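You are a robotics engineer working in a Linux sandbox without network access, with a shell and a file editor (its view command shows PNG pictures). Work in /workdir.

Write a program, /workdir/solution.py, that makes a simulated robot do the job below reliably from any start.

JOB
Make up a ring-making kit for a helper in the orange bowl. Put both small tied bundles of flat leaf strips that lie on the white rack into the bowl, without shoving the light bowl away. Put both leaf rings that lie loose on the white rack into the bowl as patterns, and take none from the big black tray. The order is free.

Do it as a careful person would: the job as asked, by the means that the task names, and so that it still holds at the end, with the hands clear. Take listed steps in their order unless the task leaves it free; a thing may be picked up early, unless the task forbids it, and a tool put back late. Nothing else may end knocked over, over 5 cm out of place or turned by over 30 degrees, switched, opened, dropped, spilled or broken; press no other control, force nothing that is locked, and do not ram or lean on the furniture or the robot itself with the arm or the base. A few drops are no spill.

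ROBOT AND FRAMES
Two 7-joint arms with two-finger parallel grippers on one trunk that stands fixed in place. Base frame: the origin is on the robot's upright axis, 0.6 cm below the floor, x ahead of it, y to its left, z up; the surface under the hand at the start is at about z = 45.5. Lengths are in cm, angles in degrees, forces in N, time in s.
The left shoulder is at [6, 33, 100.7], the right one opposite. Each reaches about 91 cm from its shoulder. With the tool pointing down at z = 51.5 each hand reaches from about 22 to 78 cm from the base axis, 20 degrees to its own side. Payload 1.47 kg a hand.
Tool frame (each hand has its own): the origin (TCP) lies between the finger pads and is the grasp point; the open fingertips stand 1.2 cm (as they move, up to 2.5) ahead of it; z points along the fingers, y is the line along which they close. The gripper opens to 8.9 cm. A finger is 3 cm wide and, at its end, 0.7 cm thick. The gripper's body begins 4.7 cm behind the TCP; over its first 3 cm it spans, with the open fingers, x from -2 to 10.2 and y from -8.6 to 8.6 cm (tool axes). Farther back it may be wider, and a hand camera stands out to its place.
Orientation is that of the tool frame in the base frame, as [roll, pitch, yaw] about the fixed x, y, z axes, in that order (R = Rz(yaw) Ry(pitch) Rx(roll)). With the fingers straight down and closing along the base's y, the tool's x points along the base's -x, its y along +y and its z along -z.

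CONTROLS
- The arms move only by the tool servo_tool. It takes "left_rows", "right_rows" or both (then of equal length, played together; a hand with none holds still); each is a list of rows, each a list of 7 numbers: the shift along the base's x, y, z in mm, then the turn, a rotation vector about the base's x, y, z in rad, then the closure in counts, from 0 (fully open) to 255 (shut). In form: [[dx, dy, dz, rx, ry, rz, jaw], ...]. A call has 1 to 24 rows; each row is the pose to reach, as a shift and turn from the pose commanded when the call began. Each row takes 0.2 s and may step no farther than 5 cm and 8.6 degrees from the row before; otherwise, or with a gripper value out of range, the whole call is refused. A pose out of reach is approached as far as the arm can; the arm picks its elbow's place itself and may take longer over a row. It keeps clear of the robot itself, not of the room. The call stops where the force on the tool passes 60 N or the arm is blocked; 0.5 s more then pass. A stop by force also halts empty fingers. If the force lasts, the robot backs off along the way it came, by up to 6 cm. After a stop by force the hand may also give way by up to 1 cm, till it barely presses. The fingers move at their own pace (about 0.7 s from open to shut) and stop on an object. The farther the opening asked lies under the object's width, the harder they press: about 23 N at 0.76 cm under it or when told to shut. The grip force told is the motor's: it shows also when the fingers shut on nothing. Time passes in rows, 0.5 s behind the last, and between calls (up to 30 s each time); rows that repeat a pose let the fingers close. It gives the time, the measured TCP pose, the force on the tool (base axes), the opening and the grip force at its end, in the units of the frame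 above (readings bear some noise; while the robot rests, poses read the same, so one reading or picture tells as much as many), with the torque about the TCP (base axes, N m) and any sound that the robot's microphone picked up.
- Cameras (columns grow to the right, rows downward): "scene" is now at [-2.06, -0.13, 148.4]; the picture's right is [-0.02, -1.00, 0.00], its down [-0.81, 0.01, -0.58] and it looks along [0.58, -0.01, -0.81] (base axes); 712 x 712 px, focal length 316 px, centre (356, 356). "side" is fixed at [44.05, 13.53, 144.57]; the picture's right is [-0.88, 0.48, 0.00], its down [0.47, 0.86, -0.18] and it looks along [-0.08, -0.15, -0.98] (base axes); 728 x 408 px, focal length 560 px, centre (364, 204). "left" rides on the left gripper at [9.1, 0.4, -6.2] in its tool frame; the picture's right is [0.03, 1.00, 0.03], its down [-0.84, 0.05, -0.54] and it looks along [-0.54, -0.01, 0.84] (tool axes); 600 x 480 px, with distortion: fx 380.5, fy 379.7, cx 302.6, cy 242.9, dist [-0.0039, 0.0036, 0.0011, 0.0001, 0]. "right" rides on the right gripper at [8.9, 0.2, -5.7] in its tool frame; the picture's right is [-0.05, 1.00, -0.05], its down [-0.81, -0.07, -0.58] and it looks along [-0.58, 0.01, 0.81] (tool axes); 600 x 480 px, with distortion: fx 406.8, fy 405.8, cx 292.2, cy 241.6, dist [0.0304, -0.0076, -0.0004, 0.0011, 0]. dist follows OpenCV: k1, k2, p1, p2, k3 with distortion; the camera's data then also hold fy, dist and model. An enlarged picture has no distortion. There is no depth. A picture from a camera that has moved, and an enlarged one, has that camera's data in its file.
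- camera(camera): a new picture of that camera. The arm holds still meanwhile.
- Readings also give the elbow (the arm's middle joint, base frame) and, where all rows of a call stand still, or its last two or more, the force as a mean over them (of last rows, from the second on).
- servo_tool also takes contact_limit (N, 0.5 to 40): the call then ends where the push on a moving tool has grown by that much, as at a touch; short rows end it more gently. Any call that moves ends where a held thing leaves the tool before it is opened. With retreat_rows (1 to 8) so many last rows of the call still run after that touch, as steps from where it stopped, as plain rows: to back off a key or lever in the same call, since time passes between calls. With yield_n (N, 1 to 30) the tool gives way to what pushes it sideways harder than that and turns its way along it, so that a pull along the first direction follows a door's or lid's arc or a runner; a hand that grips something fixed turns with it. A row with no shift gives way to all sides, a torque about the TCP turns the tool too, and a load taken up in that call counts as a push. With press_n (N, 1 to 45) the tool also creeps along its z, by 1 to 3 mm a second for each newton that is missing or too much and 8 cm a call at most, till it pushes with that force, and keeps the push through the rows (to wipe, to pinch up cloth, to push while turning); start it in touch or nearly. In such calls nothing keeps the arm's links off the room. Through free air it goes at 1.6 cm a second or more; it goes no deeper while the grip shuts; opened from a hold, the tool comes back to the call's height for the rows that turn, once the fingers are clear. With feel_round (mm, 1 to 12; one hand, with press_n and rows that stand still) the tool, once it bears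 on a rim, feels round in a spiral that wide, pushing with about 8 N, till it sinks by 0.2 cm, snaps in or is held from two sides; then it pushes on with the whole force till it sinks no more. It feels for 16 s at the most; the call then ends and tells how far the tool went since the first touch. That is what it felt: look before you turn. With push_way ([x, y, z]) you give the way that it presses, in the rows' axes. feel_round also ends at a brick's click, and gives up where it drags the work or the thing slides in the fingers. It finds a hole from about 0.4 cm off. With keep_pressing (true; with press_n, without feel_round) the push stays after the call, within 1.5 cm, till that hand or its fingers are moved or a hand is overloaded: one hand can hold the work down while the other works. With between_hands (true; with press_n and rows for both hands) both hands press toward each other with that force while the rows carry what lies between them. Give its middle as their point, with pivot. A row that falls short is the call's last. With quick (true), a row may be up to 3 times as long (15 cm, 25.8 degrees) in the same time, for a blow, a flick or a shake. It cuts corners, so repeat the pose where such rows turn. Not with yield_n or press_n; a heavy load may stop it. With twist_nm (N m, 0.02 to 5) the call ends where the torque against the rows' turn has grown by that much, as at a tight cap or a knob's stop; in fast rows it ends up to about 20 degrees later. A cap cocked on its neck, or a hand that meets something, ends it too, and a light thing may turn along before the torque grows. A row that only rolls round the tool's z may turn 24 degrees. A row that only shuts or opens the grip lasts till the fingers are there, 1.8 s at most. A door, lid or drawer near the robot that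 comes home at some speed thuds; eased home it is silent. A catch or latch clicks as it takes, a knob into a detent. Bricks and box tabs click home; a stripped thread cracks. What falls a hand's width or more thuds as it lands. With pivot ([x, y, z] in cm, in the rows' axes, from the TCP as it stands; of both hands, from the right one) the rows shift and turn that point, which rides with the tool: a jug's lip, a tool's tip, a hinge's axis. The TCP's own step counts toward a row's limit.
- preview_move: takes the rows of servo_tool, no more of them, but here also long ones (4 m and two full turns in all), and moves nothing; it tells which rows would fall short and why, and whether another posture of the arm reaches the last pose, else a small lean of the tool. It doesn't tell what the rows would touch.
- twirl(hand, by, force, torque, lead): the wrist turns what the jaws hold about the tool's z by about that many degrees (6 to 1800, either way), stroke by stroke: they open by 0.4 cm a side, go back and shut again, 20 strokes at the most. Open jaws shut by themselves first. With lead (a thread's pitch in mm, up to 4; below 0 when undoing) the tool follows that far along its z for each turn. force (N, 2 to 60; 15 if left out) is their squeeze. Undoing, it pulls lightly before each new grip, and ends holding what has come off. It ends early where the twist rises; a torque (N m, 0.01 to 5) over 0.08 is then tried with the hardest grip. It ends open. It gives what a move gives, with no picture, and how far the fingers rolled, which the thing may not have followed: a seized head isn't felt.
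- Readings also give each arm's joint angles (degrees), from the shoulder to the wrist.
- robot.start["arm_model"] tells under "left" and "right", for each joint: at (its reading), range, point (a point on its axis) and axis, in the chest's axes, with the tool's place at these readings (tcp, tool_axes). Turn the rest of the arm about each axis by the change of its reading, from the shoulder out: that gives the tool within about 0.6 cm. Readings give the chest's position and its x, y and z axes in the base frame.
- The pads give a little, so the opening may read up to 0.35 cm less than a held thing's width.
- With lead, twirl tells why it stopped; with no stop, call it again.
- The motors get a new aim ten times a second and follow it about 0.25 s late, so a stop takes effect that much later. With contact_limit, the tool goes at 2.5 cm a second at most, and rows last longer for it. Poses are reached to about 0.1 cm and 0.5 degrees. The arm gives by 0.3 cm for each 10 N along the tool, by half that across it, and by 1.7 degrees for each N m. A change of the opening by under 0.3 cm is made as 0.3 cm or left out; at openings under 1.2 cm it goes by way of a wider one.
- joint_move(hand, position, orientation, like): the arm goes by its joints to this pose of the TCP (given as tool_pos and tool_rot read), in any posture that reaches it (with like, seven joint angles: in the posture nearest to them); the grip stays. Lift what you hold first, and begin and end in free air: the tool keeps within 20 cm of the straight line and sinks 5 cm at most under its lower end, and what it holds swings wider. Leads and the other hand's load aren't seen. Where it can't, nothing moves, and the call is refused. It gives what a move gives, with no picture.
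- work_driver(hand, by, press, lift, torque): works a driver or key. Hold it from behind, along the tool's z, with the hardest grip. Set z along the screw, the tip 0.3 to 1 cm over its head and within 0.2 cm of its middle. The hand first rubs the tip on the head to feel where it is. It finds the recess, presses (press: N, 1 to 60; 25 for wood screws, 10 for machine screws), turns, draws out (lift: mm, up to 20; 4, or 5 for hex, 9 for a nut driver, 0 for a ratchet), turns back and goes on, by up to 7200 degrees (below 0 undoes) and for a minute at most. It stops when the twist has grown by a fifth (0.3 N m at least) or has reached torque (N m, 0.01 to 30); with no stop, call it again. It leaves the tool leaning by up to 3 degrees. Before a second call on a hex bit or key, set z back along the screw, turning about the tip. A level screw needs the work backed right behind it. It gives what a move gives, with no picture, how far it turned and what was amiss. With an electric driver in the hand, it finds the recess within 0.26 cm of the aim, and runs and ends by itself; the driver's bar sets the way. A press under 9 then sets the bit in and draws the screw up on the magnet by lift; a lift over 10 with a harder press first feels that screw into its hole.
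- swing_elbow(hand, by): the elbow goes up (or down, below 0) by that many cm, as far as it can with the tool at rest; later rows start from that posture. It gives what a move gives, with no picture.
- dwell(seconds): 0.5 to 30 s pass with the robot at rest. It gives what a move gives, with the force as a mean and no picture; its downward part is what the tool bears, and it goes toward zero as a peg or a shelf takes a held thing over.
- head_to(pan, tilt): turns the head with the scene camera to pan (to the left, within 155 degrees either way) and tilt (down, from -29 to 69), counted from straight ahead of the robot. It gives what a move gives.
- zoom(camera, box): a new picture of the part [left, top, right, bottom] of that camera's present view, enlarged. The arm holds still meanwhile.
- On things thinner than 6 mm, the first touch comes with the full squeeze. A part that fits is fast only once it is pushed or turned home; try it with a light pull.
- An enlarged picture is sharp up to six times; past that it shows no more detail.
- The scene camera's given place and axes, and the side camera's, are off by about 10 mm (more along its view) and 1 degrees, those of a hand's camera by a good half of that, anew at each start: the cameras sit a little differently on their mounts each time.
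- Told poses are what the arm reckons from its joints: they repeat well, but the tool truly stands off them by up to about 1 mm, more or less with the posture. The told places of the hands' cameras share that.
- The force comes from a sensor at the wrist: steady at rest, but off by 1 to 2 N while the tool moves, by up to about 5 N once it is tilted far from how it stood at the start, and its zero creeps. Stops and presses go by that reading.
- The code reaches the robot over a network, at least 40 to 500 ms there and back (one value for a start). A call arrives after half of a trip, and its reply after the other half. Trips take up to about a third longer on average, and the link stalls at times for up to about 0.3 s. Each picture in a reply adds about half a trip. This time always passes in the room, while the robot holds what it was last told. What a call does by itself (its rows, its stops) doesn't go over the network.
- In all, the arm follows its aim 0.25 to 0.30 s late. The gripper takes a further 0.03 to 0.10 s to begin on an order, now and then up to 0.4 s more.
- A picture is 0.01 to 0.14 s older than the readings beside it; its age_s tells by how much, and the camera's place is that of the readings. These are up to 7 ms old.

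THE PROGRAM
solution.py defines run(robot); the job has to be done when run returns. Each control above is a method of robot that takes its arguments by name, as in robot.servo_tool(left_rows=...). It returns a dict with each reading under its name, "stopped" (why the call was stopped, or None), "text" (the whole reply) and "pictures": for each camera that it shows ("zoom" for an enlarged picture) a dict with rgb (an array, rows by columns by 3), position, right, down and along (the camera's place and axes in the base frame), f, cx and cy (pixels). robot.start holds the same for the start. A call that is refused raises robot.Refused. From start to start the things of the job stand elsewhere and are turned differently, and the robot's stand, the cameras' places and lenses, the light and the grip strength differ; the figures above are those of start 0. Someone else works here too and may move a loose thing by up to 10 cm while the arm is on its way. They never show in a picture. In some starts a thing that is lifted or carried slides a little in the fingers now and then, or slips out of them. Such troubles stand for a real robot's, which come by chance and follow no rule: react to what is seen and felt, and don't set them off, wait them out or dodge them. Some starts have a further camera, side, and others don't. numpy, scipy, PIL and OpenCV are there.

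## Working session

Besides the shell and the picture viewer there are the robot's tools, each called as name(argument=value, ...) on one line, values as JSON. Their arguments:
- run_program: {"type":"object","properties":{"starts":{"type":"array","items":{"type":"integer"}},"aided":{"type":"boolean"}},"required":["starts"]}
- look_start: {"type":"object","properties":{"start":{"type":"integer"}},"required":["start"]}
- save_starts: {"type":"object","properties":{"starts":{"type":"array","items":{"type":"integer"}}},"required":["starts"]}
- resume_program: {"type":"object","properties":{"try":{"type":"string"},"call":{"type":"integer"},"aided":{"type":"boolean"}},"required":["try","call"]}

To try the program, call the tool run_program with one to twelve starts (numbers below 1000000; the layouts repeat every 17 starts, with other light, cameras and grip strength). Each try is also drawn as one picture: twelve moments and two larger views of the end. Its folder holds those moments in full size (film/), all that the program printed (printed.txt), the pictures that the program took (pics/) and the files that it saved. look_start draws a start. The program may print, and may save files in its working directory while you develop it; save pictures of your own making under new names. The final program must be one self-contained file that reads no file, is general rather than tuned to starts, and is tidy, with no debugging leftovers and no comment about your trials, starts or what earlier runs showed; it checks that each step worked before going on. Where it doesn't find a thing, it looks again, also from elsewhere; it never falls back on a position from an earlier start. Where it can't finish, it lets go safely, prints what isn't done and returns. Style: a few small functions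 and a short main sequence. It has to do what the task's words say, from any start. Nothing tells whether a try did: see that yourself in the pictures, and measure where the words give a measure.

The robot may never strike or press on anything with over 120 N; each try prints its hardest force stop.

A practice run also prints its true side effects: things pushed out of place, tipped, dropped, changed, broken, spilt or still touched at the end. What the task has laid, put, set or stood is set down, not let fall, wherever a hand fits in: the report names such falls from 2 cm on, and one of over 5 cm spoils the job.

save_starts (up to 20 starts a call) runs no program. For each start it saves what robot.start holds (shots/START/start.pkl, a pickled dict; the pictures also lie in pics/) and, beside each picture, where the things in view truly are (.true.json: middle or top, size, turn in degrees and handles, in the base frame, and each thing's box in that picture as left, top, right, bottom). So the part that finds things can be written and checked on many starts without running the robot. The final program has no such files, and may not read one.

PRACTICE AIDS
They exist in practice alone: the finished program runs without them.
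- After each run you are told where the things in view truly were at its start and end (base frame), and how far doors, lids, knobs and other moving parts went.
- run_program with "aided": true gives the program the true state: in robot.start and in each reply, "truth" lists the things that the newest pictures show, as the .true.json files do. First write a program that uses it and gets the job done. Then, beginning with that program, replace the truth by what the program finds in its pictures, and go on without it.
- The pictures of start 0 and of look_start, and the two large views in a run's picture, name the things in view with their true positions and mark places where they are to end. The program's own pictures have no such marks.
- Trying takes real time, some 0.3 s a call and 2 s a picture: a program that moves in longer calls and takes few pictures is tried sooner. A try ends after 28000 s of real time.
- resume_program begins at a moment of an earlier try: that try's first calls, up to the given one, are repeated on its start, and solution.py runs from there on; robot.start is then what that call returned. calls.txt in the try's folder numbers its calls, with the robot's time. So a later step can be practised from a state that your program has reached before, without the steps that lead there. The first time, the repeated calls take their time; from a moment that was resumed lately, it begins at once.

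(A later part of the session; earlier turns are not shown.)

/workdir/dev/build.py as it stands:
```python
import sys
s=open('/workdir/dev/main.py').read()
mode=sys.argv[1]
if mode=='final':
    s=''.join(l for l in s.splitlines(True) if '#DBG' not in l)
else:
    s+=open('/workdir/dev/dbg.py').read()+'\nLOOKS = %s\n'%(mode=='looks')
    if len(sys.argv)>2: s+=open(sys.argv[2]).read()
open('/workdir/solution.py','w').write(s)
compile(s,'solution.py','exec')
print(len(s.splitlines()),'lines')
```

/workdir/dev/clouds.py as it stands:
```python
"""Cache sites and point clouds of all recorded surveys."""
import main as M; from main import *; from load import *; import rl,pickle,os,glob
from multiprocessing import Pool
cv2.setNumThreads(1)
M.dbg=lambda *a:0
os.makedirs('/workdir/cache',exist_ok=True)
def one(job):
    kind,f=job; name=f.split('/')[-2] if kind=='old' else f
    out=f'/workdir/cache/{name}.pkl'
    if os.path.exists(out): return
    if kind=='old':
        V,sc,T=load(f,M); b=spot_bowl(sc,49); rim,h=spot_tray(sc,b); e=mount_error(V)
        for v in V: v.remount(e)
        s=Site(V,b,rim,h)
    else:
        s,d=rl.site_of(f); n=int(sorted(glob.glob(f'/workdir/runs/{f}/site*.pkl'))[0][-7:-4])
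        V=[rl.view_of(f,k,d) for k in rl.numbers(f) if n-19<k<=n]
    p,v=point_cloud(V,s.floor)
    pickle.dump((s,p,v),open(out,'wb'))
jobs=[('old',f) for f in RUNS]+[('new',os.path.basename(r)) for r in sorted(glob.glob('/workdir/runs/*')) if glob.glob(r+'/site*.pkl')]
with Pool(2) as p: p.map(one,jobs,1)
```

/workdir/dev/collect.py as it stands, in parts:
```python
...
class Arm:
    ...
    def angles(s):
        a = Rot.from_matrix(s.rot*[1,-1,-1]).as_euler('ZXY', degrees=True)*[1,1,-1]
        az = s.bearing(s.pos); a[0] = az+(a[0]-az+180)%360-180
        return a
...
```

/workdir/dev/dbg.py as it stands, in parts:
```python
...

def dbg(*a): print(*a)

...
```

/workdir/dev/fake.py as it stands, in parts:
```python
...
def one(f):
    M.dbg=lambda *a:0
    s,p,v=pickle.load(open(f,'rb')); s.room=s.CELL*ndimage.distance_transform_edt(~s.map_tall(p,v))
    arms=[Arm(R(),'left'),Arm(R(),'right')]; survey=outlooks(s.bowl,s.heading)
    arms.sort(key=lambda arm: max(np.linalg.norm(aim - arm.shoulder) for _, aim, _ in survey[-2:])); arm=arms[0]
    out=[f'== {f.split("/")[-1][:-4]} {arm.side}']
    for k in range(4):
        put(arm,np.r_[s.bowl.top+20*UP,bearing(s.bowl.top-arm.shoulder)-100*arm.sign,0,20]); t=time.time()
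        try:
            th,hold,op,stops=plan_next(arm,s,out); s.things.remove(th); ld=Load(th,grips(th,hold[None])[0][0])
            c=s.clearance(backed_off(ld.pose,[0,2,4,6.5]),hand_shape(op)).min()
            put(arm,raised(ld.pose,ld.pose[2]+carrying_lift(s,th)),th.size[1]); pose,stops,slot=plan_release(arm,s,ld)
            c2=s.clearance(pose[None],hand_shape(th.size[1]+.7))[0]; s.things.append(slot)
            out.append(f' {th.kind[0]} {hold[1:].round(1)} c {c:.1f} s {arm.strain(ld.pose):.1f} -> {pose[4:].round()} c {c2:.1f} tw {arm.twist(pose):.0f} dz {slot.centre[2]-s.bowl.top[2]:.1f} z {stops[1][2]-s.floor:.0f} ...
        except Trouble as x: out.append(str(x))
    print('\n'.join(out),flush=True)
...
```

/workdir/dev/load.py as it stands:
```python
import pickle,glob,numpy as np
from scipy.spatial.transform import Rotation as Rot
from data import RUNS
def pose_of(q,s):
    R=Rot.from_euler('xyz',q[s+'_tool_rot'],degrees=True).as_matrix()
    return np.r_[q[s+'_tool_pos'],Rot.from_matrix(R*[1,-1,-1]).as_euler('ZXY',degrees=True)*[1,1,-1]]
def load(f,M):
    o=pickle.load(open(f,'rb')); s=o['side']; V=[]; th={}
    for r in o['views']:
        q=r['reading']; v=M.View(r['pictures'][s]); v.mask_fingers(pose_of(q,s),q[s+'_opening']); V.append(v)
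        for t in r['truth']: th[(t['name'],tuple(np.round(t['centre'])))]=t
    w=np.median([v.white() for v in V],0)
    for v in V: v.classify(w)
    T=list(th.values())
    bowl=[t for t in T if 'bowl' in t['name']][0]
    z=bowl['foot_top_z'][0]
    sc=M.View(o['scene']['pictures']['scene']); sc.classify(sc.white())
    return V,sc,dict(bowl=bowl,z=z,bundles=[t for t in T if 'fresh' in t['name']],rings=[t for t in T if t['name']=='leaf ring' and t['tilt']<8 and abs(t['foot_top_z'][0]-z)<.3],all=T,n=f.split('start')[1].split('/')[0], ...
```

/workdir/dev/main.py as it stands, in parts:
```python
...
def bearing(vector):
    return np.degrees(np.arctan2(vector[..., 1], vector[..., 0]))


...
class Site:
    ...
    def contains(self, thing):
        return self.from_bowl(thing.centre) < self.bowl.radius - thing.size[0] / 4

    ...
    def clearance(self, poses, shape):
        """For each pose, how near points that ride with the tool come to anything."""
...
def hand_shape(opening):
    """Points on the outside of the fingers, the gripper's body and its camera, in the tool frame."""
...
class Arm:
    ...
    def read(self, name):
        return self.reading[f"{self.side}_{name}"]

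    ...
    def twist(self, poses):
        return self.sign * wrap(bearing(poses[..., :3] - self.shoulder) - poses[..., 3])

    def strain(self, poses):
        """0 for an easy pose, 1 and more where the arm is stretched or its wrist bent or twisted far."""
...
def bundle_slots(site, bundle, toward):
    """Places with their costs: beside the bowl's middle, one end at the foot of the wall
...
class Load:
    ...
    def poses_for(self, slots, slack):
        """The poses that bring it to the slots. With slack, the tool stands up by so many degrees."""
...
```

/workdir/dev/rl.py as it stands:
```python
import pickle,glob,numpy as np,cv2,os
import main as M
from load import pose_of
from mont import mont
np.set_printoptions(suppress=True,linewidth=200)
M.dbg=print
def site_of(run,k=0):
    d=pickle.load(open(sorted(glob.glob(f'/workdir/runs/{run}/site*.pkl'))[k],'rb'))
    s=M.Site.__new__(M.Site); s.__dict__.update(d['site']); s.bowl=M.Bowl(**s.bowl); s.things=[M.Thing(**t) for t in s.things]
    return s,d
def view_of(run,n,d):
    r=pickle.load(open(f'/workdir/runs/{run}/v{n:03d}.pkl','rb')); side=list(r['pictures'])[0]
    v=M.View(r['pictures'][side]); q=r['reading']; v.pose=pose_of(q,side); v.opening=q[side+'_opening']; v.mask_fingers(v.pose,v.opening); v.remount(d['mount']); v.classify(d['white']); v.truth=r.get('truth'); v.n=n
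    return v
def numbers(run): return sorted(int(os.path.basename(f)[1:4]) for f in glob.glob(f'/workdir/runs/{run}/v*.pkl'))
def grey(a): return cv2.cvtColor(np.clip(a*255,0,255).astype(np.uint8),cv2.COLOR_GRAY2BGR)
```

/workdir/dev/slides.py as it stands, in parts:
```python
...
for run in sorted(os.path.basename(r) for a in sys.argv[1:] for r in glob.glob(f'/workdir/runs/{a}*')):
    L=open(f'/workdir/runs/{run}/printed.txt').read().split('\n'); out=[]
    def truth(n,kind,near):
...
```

resume_program(try="014_start25", call=74, aided=true)

```text
start 25: the program ran to its end; ended at 326 s after 99 calls; force stops 0; side effects: none; picture: runs/015_start25/film.png
truly, at the start (base frame, cm): fresh strip bundle middle [39.3, 0.5, 41.7], turned 180.0 degrees; orange bowl middle [37.9, 21.8, 43.4], turned -75.0 degrees; fresh strip bundle middle [40.9, 8.0, 41.7], turned 9.0 degrees; leaf ring middle [55.0, 0.8, 42.0], turned -97.0 degrees; leaf ring middle [68.8, 3.4, 42.0], turned -87.0 degrees; leaf ring middle [48.2, -17.0, 48.4], turned 11.0 degrees; leaf ring middle [47.5, -23.6, 49.1], turned -155.0 degrees; leaf ring middle [52.3, -11.7, 47.1], turned 179.0 degrees; leaf ring middle [54.3, -22.3, 47.5], turned 175.0 degrees; leaf ring middle [37.4, -18.9, 49.0], turned -133.0 degrees; leaf ring middle [47.8, -12.6, 46.2], turned 72.0 degrees; leaf ring middle [46.0, -19.7, 46.2], turned -140.0 degrees; leaf ring middle [50.7, -14.4, 45.2], turned 28.0 degrees; leaf ring middle [50.4, -19.7, 45.3], turned 16.0 degrees; leaf ring middle [61.3, -21.5, 47.9], turned 0.0 degrees; leaf ring middle [46.2, -16.1, 45.0], turned 37.0 degrees
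truly, at the end (base frame, cm): fresh strip bundle middle [35.0, 22.0, 45.8], turned -129.0 degrees; orange bowl middle [37.9, 21.9, 43.4], turned -75.0 degrees; fresh strip bundle middle [39.4, 19.6, 45.9], turned 62.0 degrees; leaf ring middle [35.2, 21.1, 42.7], turned -50.0 degrees; leaf ring middle [38.9, 19.3, 42.7], turned -162.0 degrees; leaf strip middle [59.8, 27.5, 48.7], turned -82.0 degrees; leaf strip middle [63.2, 25.8, 51.2], turned -114.0 degrees; leaf strip middle [59.6, 35.8, 48.8], turned -75.0 degrees; leaf strip middle [61.8, 37.6, 50.9], turned -80.0 degrees; leaf strip middle [65.4, 32.8, 51.4], turned -78.0 degrees; leaf strip middle [66.2, 26.0, 51.4], turned -63.0 degrees; leaf strip middle [65.1, 34.1, 51.2], turned -61.0 degrees; leaf strip middle [65.3, 35.7, 51.6], turned -105.0 degrees; cabbage seedling middle [47.4, 34.5, 46.7], turned -83.0 degrees; cabbage seedling middle [46.7, 36.6, 48.8], turned -83.0 degrees; big strip bundle middle [61.2, 29.2, 44.7], turned -80.0 degrees
6   -2.7   -0.1] err 0.17 [  32   61    2  116  -38    7 -101] F [0.2, 0.0, -0.6] open 3.15 28.0 
   hold 0.88 [ 0.2 -0.1 -0.4] [-0.  0.  3.]
lifted #86 tcp [39.69  5.82 51.77] | ndle [39.7, 5.9, 50.0] yaw 9.0 tilt 1 z [48.7, 51.3]
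plan [  39.8   19.3   48.1 -120.3   -2.6   14.4] cost 2.26 strain 0.0 twist 98.0
preview every row is in reach
release [ 1.63 -2.91 -0.18] [ 61.   0. -15.] toward -119.0 clear [1.3]
  #88 t310 l [  39.8   19.3   53.9 -120.3   -2.6   14.4] err 0.02 [ -7  57  15 130 -23   3 -94] F [-0.2, 0.1, -0.7] open 3.15 28.1 
bowl now [37.78 21.8  46.25]
over bowl #89 tcp [39.75 19.28 53.87] | ndle [35.0, 22.0, 45.8] yaw -129.0 tilt 17 z [42.4, 49.2] | bowl [37.9, 21.9, 43.4] yaw -75.0 tilt 0 z [40.5, 46.3] | ndle [39.5, 18.9, 52.2] yaw 61.0 tilt 15 z [49.0, 55.3] | ring [35.2, 21.1, 42.7] yaw -50.0 tilt 0 z [41.2, 44.2] | ring [38.9, 19.4, 42.7] yaw -162.0 tilt 0 z [41.2, 44.2]
   hold 0.92 [-0.1  0.1 -0.5] [ 2.  0. -1.]
  #90 t311 l [  39.8   19.3   53.9 -120.3   -2.6   14.4] err 0.05 [ -7  57  15 130 -24   2 -94] F [-0.2, 0.2, -0.5] open 3.15 27.6 
  #91 t315 l [  39.8   19.3   48.1 -120.3   -2.6   14.4] err 0.08 [ -5  68  12 122 -24   0 -95] F [-0.1, 0.0, -0.4] open 3.15 28.2 
lowered #92 tcp [39.81 19.22 48.08] | ndle [35.0, 22.0, 45.8] yaw -129.0 tilt 17 z [42.4, 49.2] | bowl [37.9, 21.9, 43.4] yaw -75.0 tilt 0 z [40.5, 46.3] | ndle [39.5, 18.9, 46.4] yaw 61.0 tilt 15 z [43.3, 49.6] | ring [35.2, 21.1, 42.7] yaw -50.0 tilt 0 z [41.2, 44.2] | ring [38.9, 19.4, 42.7] yaw -162.0 tilt 0 z [41.2, 44.2]
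  #93 t317 l [  39.8   19.2   48.1 -120.2   -2.8   14.6] err 0.03 [ -5  68  12 122 -24   0 -95] F [-0.5, 0.1, 0.1] open 3.96 0.0 
  #94 t318 l [  40.5   20.    52.  -120.1   -2.8   14.5] err 0.05 [ -8  61  14 126 -25   3 -95] F [-0.3, 0.0, 0.4] open 3.96 0.1 
  #95 t321 l [  41.9   21.6   60.1 -120.1   -2.7   14.5] err 0.12 [-16  46  22 134 -20  12 -99] F [-0.2, 0.1, 0.4] open 3.96 0.2 
  #96 t323 l [  35.1   25.9   70.2 -126.7    9.6   15.4] err 0.10 [ -59   26   50  161  -23    7 -116] F [-0.5, -0.1, 0.2] open 8.85 0.1 
  #98 t325 l [  46.    27.6   68.7 -114.7  -11.2   30.4] err 0.06 [ -45   48   42  120  -13   49 -108] F [-0.4, 0.2, 0.4] open 8.85 0.0 
bowl now [37.8  21.79 46.25]
in bowl #99 bundle [39.31 19.56 45.48] [ 63.   0. -17.] score 0.92 err [-0.09 -0.04 -0.42] yaw 62.0 tilt 16
in bowl #99 bundle [34.97 21.88 45.51] [ 51.   0. -18.] score 0.93 err [-0.03 -0.12 -0.29] yaw -129.0 tilt 17
Both rings and both bundles are in the bowl.
```

```bash
cd /workdir && sed -n '/^SITE/,$p' runs/015_start25/printed.txt | grep -v "^preview\|^bowl now\|^over\|^lowered" | cut -c1-200 | sed -n '1,6p;26,58p'; grep -c swing runs/015_start25/printed.txt
```

```text
SITE left floor 40.43 bowl [37.84 21.7  46.25] 9.03 rim [41.4 -6.2 47.7] 275.5 mount [ 0.29  0.13 -0.48 -0.51  0.34  0.05]
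   ring [35.39 20.94 42.89] [2. 0. 0.] 0.72
   ring [38.78 19.13 42.92] [-6.  0.  0.] 0.72
   bundle [39.06  0.3  41.62] [0. 0. 0.] 0.9
   bundle [38.29 10.88 41.62] [9. 0. 0.] 0.79
plan [ 39.1   0.5  43.6 180.3   6.    0. ] cost 0.53 strain 0.14 twist 135.0
  #44 t229 l [  35.2   25.8   70.2 -126.8    9.6   15.4] err 0.09 [ -55   24   51  162   -5    6 -130] F [-0.4, 0.1, 0.3] open 8.88 0.0 
  #46 t232 l [  46.    27.6   68.7 -114.8  -11.2   30.5] err 0.10 [ -38   43   35  120   -3   48 -115] F [0.1, 0.9, 0.2] open 8.88 0.0 
in bowl #47 bundle [34.96 21.91 45.42] [ 51.   0. -19.] score 0.95 err [-0.04 -0.09 -0.38] yaw -129.0 tilt 17
plan [ 38.5  10.2  45.6 180.    0.    0. ] cost 1.84 strain 0.2 twist 145.0
drag [ 1.3 -4.8  0. ] room [0.1 1.1 2.1 3.1 4.1 5.1] offset [180.    0.7]
  #49 t238 l [  38.5   10.2   58.6 -180.     0.     0. ] err 0.12 [ 18  47   7 130 -58   6 -98] F [0.1, -0.2, 0.3] open 8.88 0.0 
close look #50 bundle [38.28 11.04 41.62] [9. 0. 0.] score 0.89 err [-0.12  0.04 -0.08] yaw 9.0 tilt 0
  #51 t240 l [  38.5   10.3   58.7 -179.9    0.2   -0.1] err 0.04 [ 18  47   8 130 -58   6 -98] F [-0.4, -0.2, 0.1] open 0.0 21.7 
  #52 t246 l [  38.5   10.2   45.6 -180.     0.     0. ] err 0.07 [ 30  72  -5 110 -62  -5 -90] F [-0.3, 0.1, 0.2] open 0.0 22.1 
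  #53 t248 l [  38.5   10.2   45.6 -180.     0.     0. ] err 0.26 [ 30  73  -4 110 -61  -4 -90] F [-1.2, 1.1, 5.4] open 0.0 22.2 
  #54 t251 l [  39.8    5.3   45.3 -179.8   -0.3    0.1] err 0.04 [ 27  74   4 104 -58   5 -94] F [-1.0, 1.8, 6.5] open 0.0 21.8 
Looking again: the bundle had to be drawn into the open
  #55 t254 l [  39.8    5.3   64.4 -179.8   -0.2   -0. ] err 0.26 [  11   41   22  128  -49   19 -104] F [0.2, -0.3, 0.1] open 0.0 22.0 
  #56 t258 l [ 38.7  32.2  70.7 -92.7   1.1  19.3] err 0.13 [ -65   26   50  156   -5   13 -105] F [-0.5, -0.1, 0.5] open 8.88 0.1 
  #58 t261 l [  40.    22.5   71.1 -156.3   -3.7   16.3] err 0.08 [ -37   32   46  137  -27   40 -123] F [-0.2, 0.4, 0.4] open 8.88 0.1 
  #60 t263 l [  39.9   13.5   71.3 -135.5   -1.9   14.6] err 0.06 [-25  32  45 138 -22  29 -98] F [-0.5, 0.2, 0.1] open 8.88 0.0 
  #62 t266 l [  40.7    3.2   71.3 -108.7    2.6   14.8] err 0.02 [ -3  32  35 136 -17  12 -66] F [-0.3, 0.3, 0.1] open 8.88 0.0 
  #64 t269 l [  50.5   -7.6   71.7 -149.6  -12.5   13.3] err 0.12 [ 18  65  35  67 -24  73 -97] F [0.4, 0.1, 0.4] open 8.88 0.1 
  #66 t272 l [  56.     0.9   70.7 -168.    -5.5   20.1] err 0.17 [   7   67   38   67  -26   74 -125] F [0.2, 0.2, 0.0] open 8.88 0.1 
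  #68 t275 l [  52.1   19.6   71.1 -124.5   -2.3   16.3] err 0.17 [ -25   41   37  117  -16   40 -104] F [-0.1, -0.2, -0.2] open 8.88 0.1 
  #70 t278 l [ 52.8  28.7  70.1 -87.    3.3  25.3] err 0.23 [-46  41  41 130  -1  18 -99] F [-0.8, -0.1, 0.1] open 8.88 0.0 
  #72 t280 l [ 58.9  17.2  70.1 -77.1   8.8  26.5] err 0.09 [-24  46  35 124   3   2 -82] F [-0.2, 0.4, -0.4] open 8.88 0.0 
  #74 t283 l [ 62.7   7.6  70.8 -74.5  11.3  20.1] err 0.14 [  9  45  14 110   6   6 -64] F [-0.6, -0.2, 0.2] open 8.88 0.1 
  #76 t286 l [  63.9   -3.3   72.7 -108.9    2.3    4.3] err 0.16 [ 23  59  12  69  -8  50 -74] F [-0.3, -0.2, 0.0] open 8.88 0.0 
   (weak ring [24.  42.  42.2] [ 9. 90.  0.] 0.49 )
   (weak ring [53.6 11.4 42.2] [ 4. 90.  0.] 0.45 )
SITE left floor 40.43 bowl [37.82 21.77 46.25] 9.03 rim [41.4 -6.2 47.7] 275.5 mount [ 0.29  0.13 -0.48 -0.51  0.34  0.05]
   ring [35.37 21.01 42.89] [2. 0. 0.] 0.72
   ring [38.77 19.21 42.92] [-6.  0.  0.] 0.72
   bundle [34.95 21.96 45.42] [ 51.   0. -19.] 0.95
   bundle [39.54  6.11 41.62] [9. 0. 0.] 0.86
plan [ 39.6   6.   43.5 188.7  -3.    0. ] cost 0.15 strain 0.08 twist 133.0
grip clearance [1.57 2.55 3.4  3.63] opening 4.67 shift 0.0
2
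```

```bash
cd /workdir && ls runs/015_start25/film | tail -5; python3 - <<'E'
import cv2,pickle,numpy as np,glob
f=cv2.imread('/workdir/runs/015_start25/film.png')
a=cv2.resize(f[740:860,200:450],None,fx=4,fy=4,interpolation=cv2.INTER_CUBIC)
d=pickle.load(open('/workdir/runs/015_start25/v099.pkl','rb')); b=np.asarray(d['pictures']['left']['rgb'],np.uint8)[...,::-1]
cv2.imwrite('/workdir/pics/m.png',np.hstack([a,b]))
E
```

```text
07_160s.png
08_197s.png
09_246s.png
10_290s.png
11_326s.png
```

View /workdir/pics/m.png

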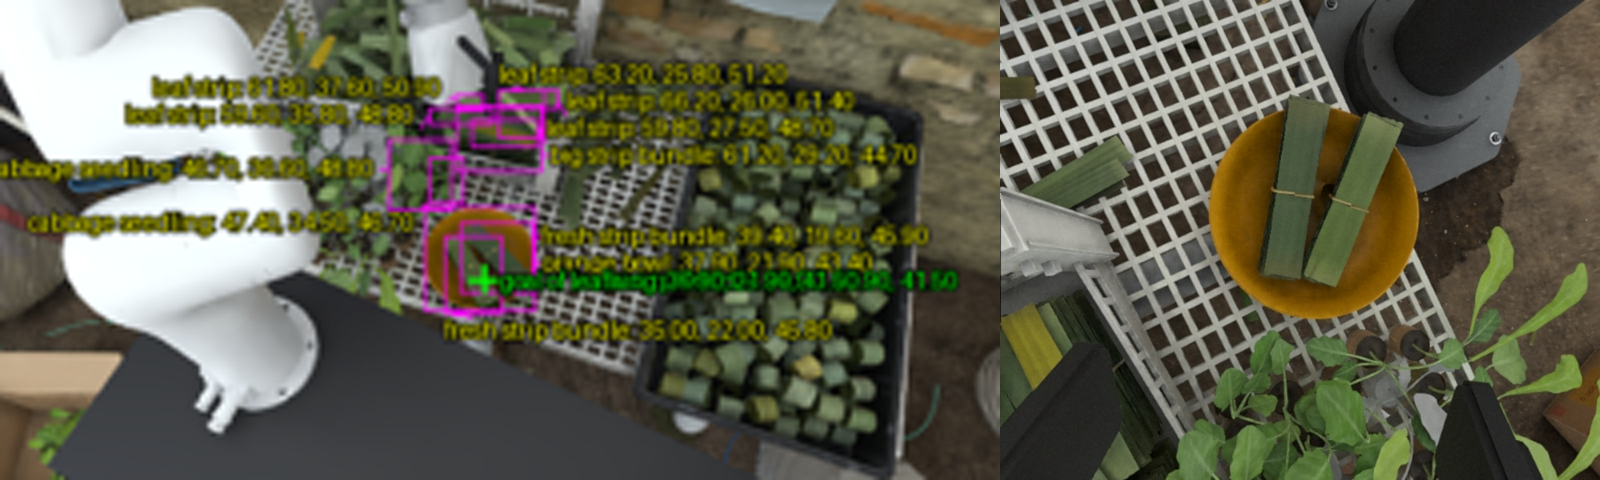

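```bash
cd /workdir/dev && sed -i 's/if n-19<k<=n\]/if n-21<k<=n and k>3]/; s/if glob.glob(r+.\/site\*.pkl.)\]/if glob.glob(r+"\/site*.pkl") and "015_" not in r]/' clouds.py && python3 clouds.py && python3 - <<'E'
s=open('fake.py').read()
s=s.replace("            c2=s.clearance(","""            if th.kind=='bundle' and slot.centre[2]-s.bowl.top[2]>.25:
                sl,co=zip(*bundle_slots(s,th,0)); low=[x for x in sl if x.centre[2]-s.bowl.top[2]<.25]
                if low:
                    P=np.r_[ld.poses_for(low,0),ld.poses_for(low,(0,18,0))]; sh=hand_shape(th.size[1]+.7); cl=s.clearance(P,sh)
                    s0=copy.copy(s); s0.things=[]; s1=copy.copy(s); s1.room=s.room+20
                    for i in np.argsort(-cl)[:3]: out.append(f'      low {len(low)}: dz {(2*low)[i].centre[2]-s.bowl.top[2]:.1f} clear {cl[i]:.1f} nothings {s0.clearance(P[i:i+1],sh)[0]:.1f} notall {s1.clearance(P[i:i+1],sh)[0]:.1f} tw {arm.twist(P[i]):.0f} strain {arm.strain(P[i]):.1f} from {arm.twist(arm.pose):.0f}')
                else: out.append('      no low slot')
                out.append('      '+str([(x.kind[0],(x.centre-s.bowl.top).round(1)[:2].tolist(),round(x.angles[0])) for x in s.things if s.contains(x)])+f' toward {bearing(s.bowl.top - arm.shoulder) - 100 * arm.sign:.0f}')
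            c2=s.clearance(""")
open('fake.py','w').write(s)
E
python3 fake.py 0 1 4 5 13 21 22 23 30 | grep -v "^ r"
```

```text
== 009_start0 left
 b [-6.  0.  0.] c 1.3 s 0.1 -> [-6. 14.] c 1.8 tw 94 dz -0.2 z 13 2s
 b [12. 12.  0.] c 0.7 s 0.0 -> [12. -2.] c 1.1 tw -69 dz -0.2 z 14 2s
== 010_start1 right
 b [-3.  6.  0.] c 1.5 s 0.2 -> [-3. 20.] c 1.5 tw 130 dz -0.2 z 13 2s
      low 40: dz 0.2 clear 0.2 nothings 0.2 notall 1.0 tw -58 strain 0.7 from 128
      low 40: dz 0.2 clear 0.0 nothings 0.0 notall 0.8 tw -63 strain 0.8 from 128
      low 40: dz 0.2 clear 0.0 nothings 0.0 notall 1.1 tw -58 strain 0.7 from 128
      [('r', [-2.7, -1.4], 124), ('r', [1.4, 2.7], 10), ('b', [-1.2, -3.0], 369)] toward 159
 b [6. 0. 0.] c 1.6 s 0.1 -> [ 6. 14.] c 1.4 tw 132 dz 2.3 z 13 2s
== 010_start13 right
 b [-6.  12.   2.7] c 1.2 s 0.2 -> [-6. 26.] c 1.6 tw 107 dz -0.3 z 13 2s
      low 64: dz 0.2 clear 1.0 nothings 1.0 notall 1.0 tw -83 strain 1.4 from 149
      low 64: dz 0.2 clear 0.9 nothings 1.3 notall 0.9 tw -88 strain 1.5 from 149
      low 64: dz 0.1 clear 0.9 nothings 1.0 notall 0.9 tw -74 strain 1.1 from 149
      [('r', [-3.0, -1.3], 340), ('r', [2.2, 2.4], 19), ('b', [-2.5, -2.1], 341)] toward 156
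 b [9. 6. 0.] c 1.3 s 0.3 -> [ 9. -8.] c 1.1 tw -84 dz 0.6 z 14 2s
== 010_start4 right
 b [-6.   6.  -1.3] c 1.0 s 0.1 -> [-6. 20.] c 1.9 tw 105 dz -0.2 z 12 2s
      low 104: dz 0.1 clear 0.6 nothings 0.6 notall 0.8 tw -66 strain 0.9 from 141
      low 104: dz -0.2 clear 0.5 nothings 0.5 notall 0.9 tw -90 strain 1.6 from 141
      low 104: dz -0.0 clear 0.2 nothings 0.2 notall 1.3 tw -90 strain 1.6 from 141
      [('r', [-0.8, 2.8], 76), ('r', [-2.7, -1.1], 8), ('b', [-2.5, -1.9], 158)] toward 153
 b [3. 0. 0.] c 1.7 s 0.2 -> [  3. -14.] c 1.1 tw 119 dz 0.7 z 12 2s
== 011_start0 left
 b [-6. -6.  0.] c 1.3 s 0.1 -> [-6.  8.] c 1.5 tw 71 dz -0.2 z 13 2s
      no low slot
      [('r', [0.9, -3.2], -10), ('r', [-3.2, -0.6], 329), ('b', [2.8, -1.9], 88)] toward -122
 b [12.   6.   1.3] c 0.7 s 0.0 -> [ 0. -8.] c 1.3 tw 87 dz 1.0 z 14 2s
== 010_start5 right
 b [-6.   6.  -1.3] c 1.1 s 0.1 -> [-6. 20.] c 2.0 tw 121 dz -0.2 z 12 2s
 DRAG [1.3 4.8 0. ] [0.  0.  3.9] 75.0
      low 54: dz 0.2 clear 0.0 nothings 0.0 notall 0.8 tw -55 strain 0.7 from 133
      low 54: dz -0.0 clear 0.0 nothings 0.0 notall 1.1 tw -79 strain 1.2 from 133
      low 54: dz -0.1 clear 0.0 nothings 0.0 notall 1.1 tw -79 strain 1.2 from 133
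      [('r', [-0.9, 2.7], 70), ('r', [-2.3, -1.7], 1), ('b', [-1.7, -2.5], 177)] toward 157
 b [3. 0. 0.] c 1.8 s 0.1 -> [  3. -14.] c 1.3 tw 133 dz 0.5 z 12 3s
== 012_start0 right
      low 830: dz 0.2 clear 2.1 nothings 2.3 notall 2.1 tw -172 strain 9.1 from 133
      low 830: dz 0.2 clear 2.0 nothings 2.0 notall 2.1 tw -162 strain 7.3 from 133
      low 830: dz 0.2 clear 2.0 nothings 2.0 notall 2.1 tw -162 strain 7.3 from 133
      [('r', [-2.9, -1.5], 124), ('r', [1.8, -2.8], 90)] toward 159
 b [-6.  0.  0.] c 1.2 s 0.1 -> [-6. 14.] c 2.1 tw 150 dz 0.7 z 13 2s
 b [12.   6.   1.3] c 0.6 s 0.2 -> [12. -8.] c 0.6 tw -51 dz -0.2 z 16 2s
== 014_start21 right
 b [ 0.  12.  -2.7] c 1.1 s 0.1 -> [ 0. 26.] c 2.0 tw 108 dz -0.2 z 12 2s
 b [3. 0. 0.] c 1.7 s 0.2 -> [ 0. 14.] c 0.6 tw 94 dz -0.2 z 12 2s
== 014_start22 right
 b [-6.  6.  0.] c 1.1 s 0.1 -> [-6. 20.] c 1.8 tw 103 dz -0.2 z 12 2s
 b [12.  -6.   1.3] c 0.6 s 0.1 -> [0. 8.] c 1.1 tw 105 dz -0.1 z 13 2s
== 014_start23 right
 b [-3.  0.  0.] c 1.4 s 0.1 -> [-3. 14.] c 1.6 tw 104 dz -0.2 z 12 2s
 b [ 9. -6.  0.] c 1.0 s 0.1 -> [0. 8.] c 0.6 tw 115 dz 0.1 z 13 2s
== 014_start30 right
 b [-6.  12.   2.7] c 1.2 s 0.2 -> [-6. 26.] c 2.1 tw 127 dz -0.3 z 13 2s
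 b [ -6.  -12.    2.7] c 1.2 s 0.2 -> [-6.  2.] c 1.5 tw 103 dz -0.1 z 14 2s
```

```bash
cd /workdir && python3 - <<'E'
s=open('dev/dbg.py').read()
s=s.replace('def dbg(*a): print(*a)','''import builtins as _b
def print(*a):
    with open("log.txt", "a") as f: _b.print(*a, file=f)
    if str(a[0]).startswith(("Looking", "Stopping", "Not in", "Both")): _b.print(*a)

def dbg(*a): print(*a)''')
open('dev/dbg.py','w').write(s)
for f in ('slides.py','held.py'):
    s=open('dev/'+f).read().replace("open(f'/workdir/runs/{run}/printed.txt')","open(log_of(run))"); open('dev/'+f,'w').write(s)
open('dev/rl.py','a').write("def log_of(run):\n    f=f'/workdir/runs/{run}/log.txt'\n    return f if os.path.exists(f) else f'/workdir/runs/{run}/printed.txt'\n")
E
python3 dev/build.py looks
```

```text
1149 lines
```

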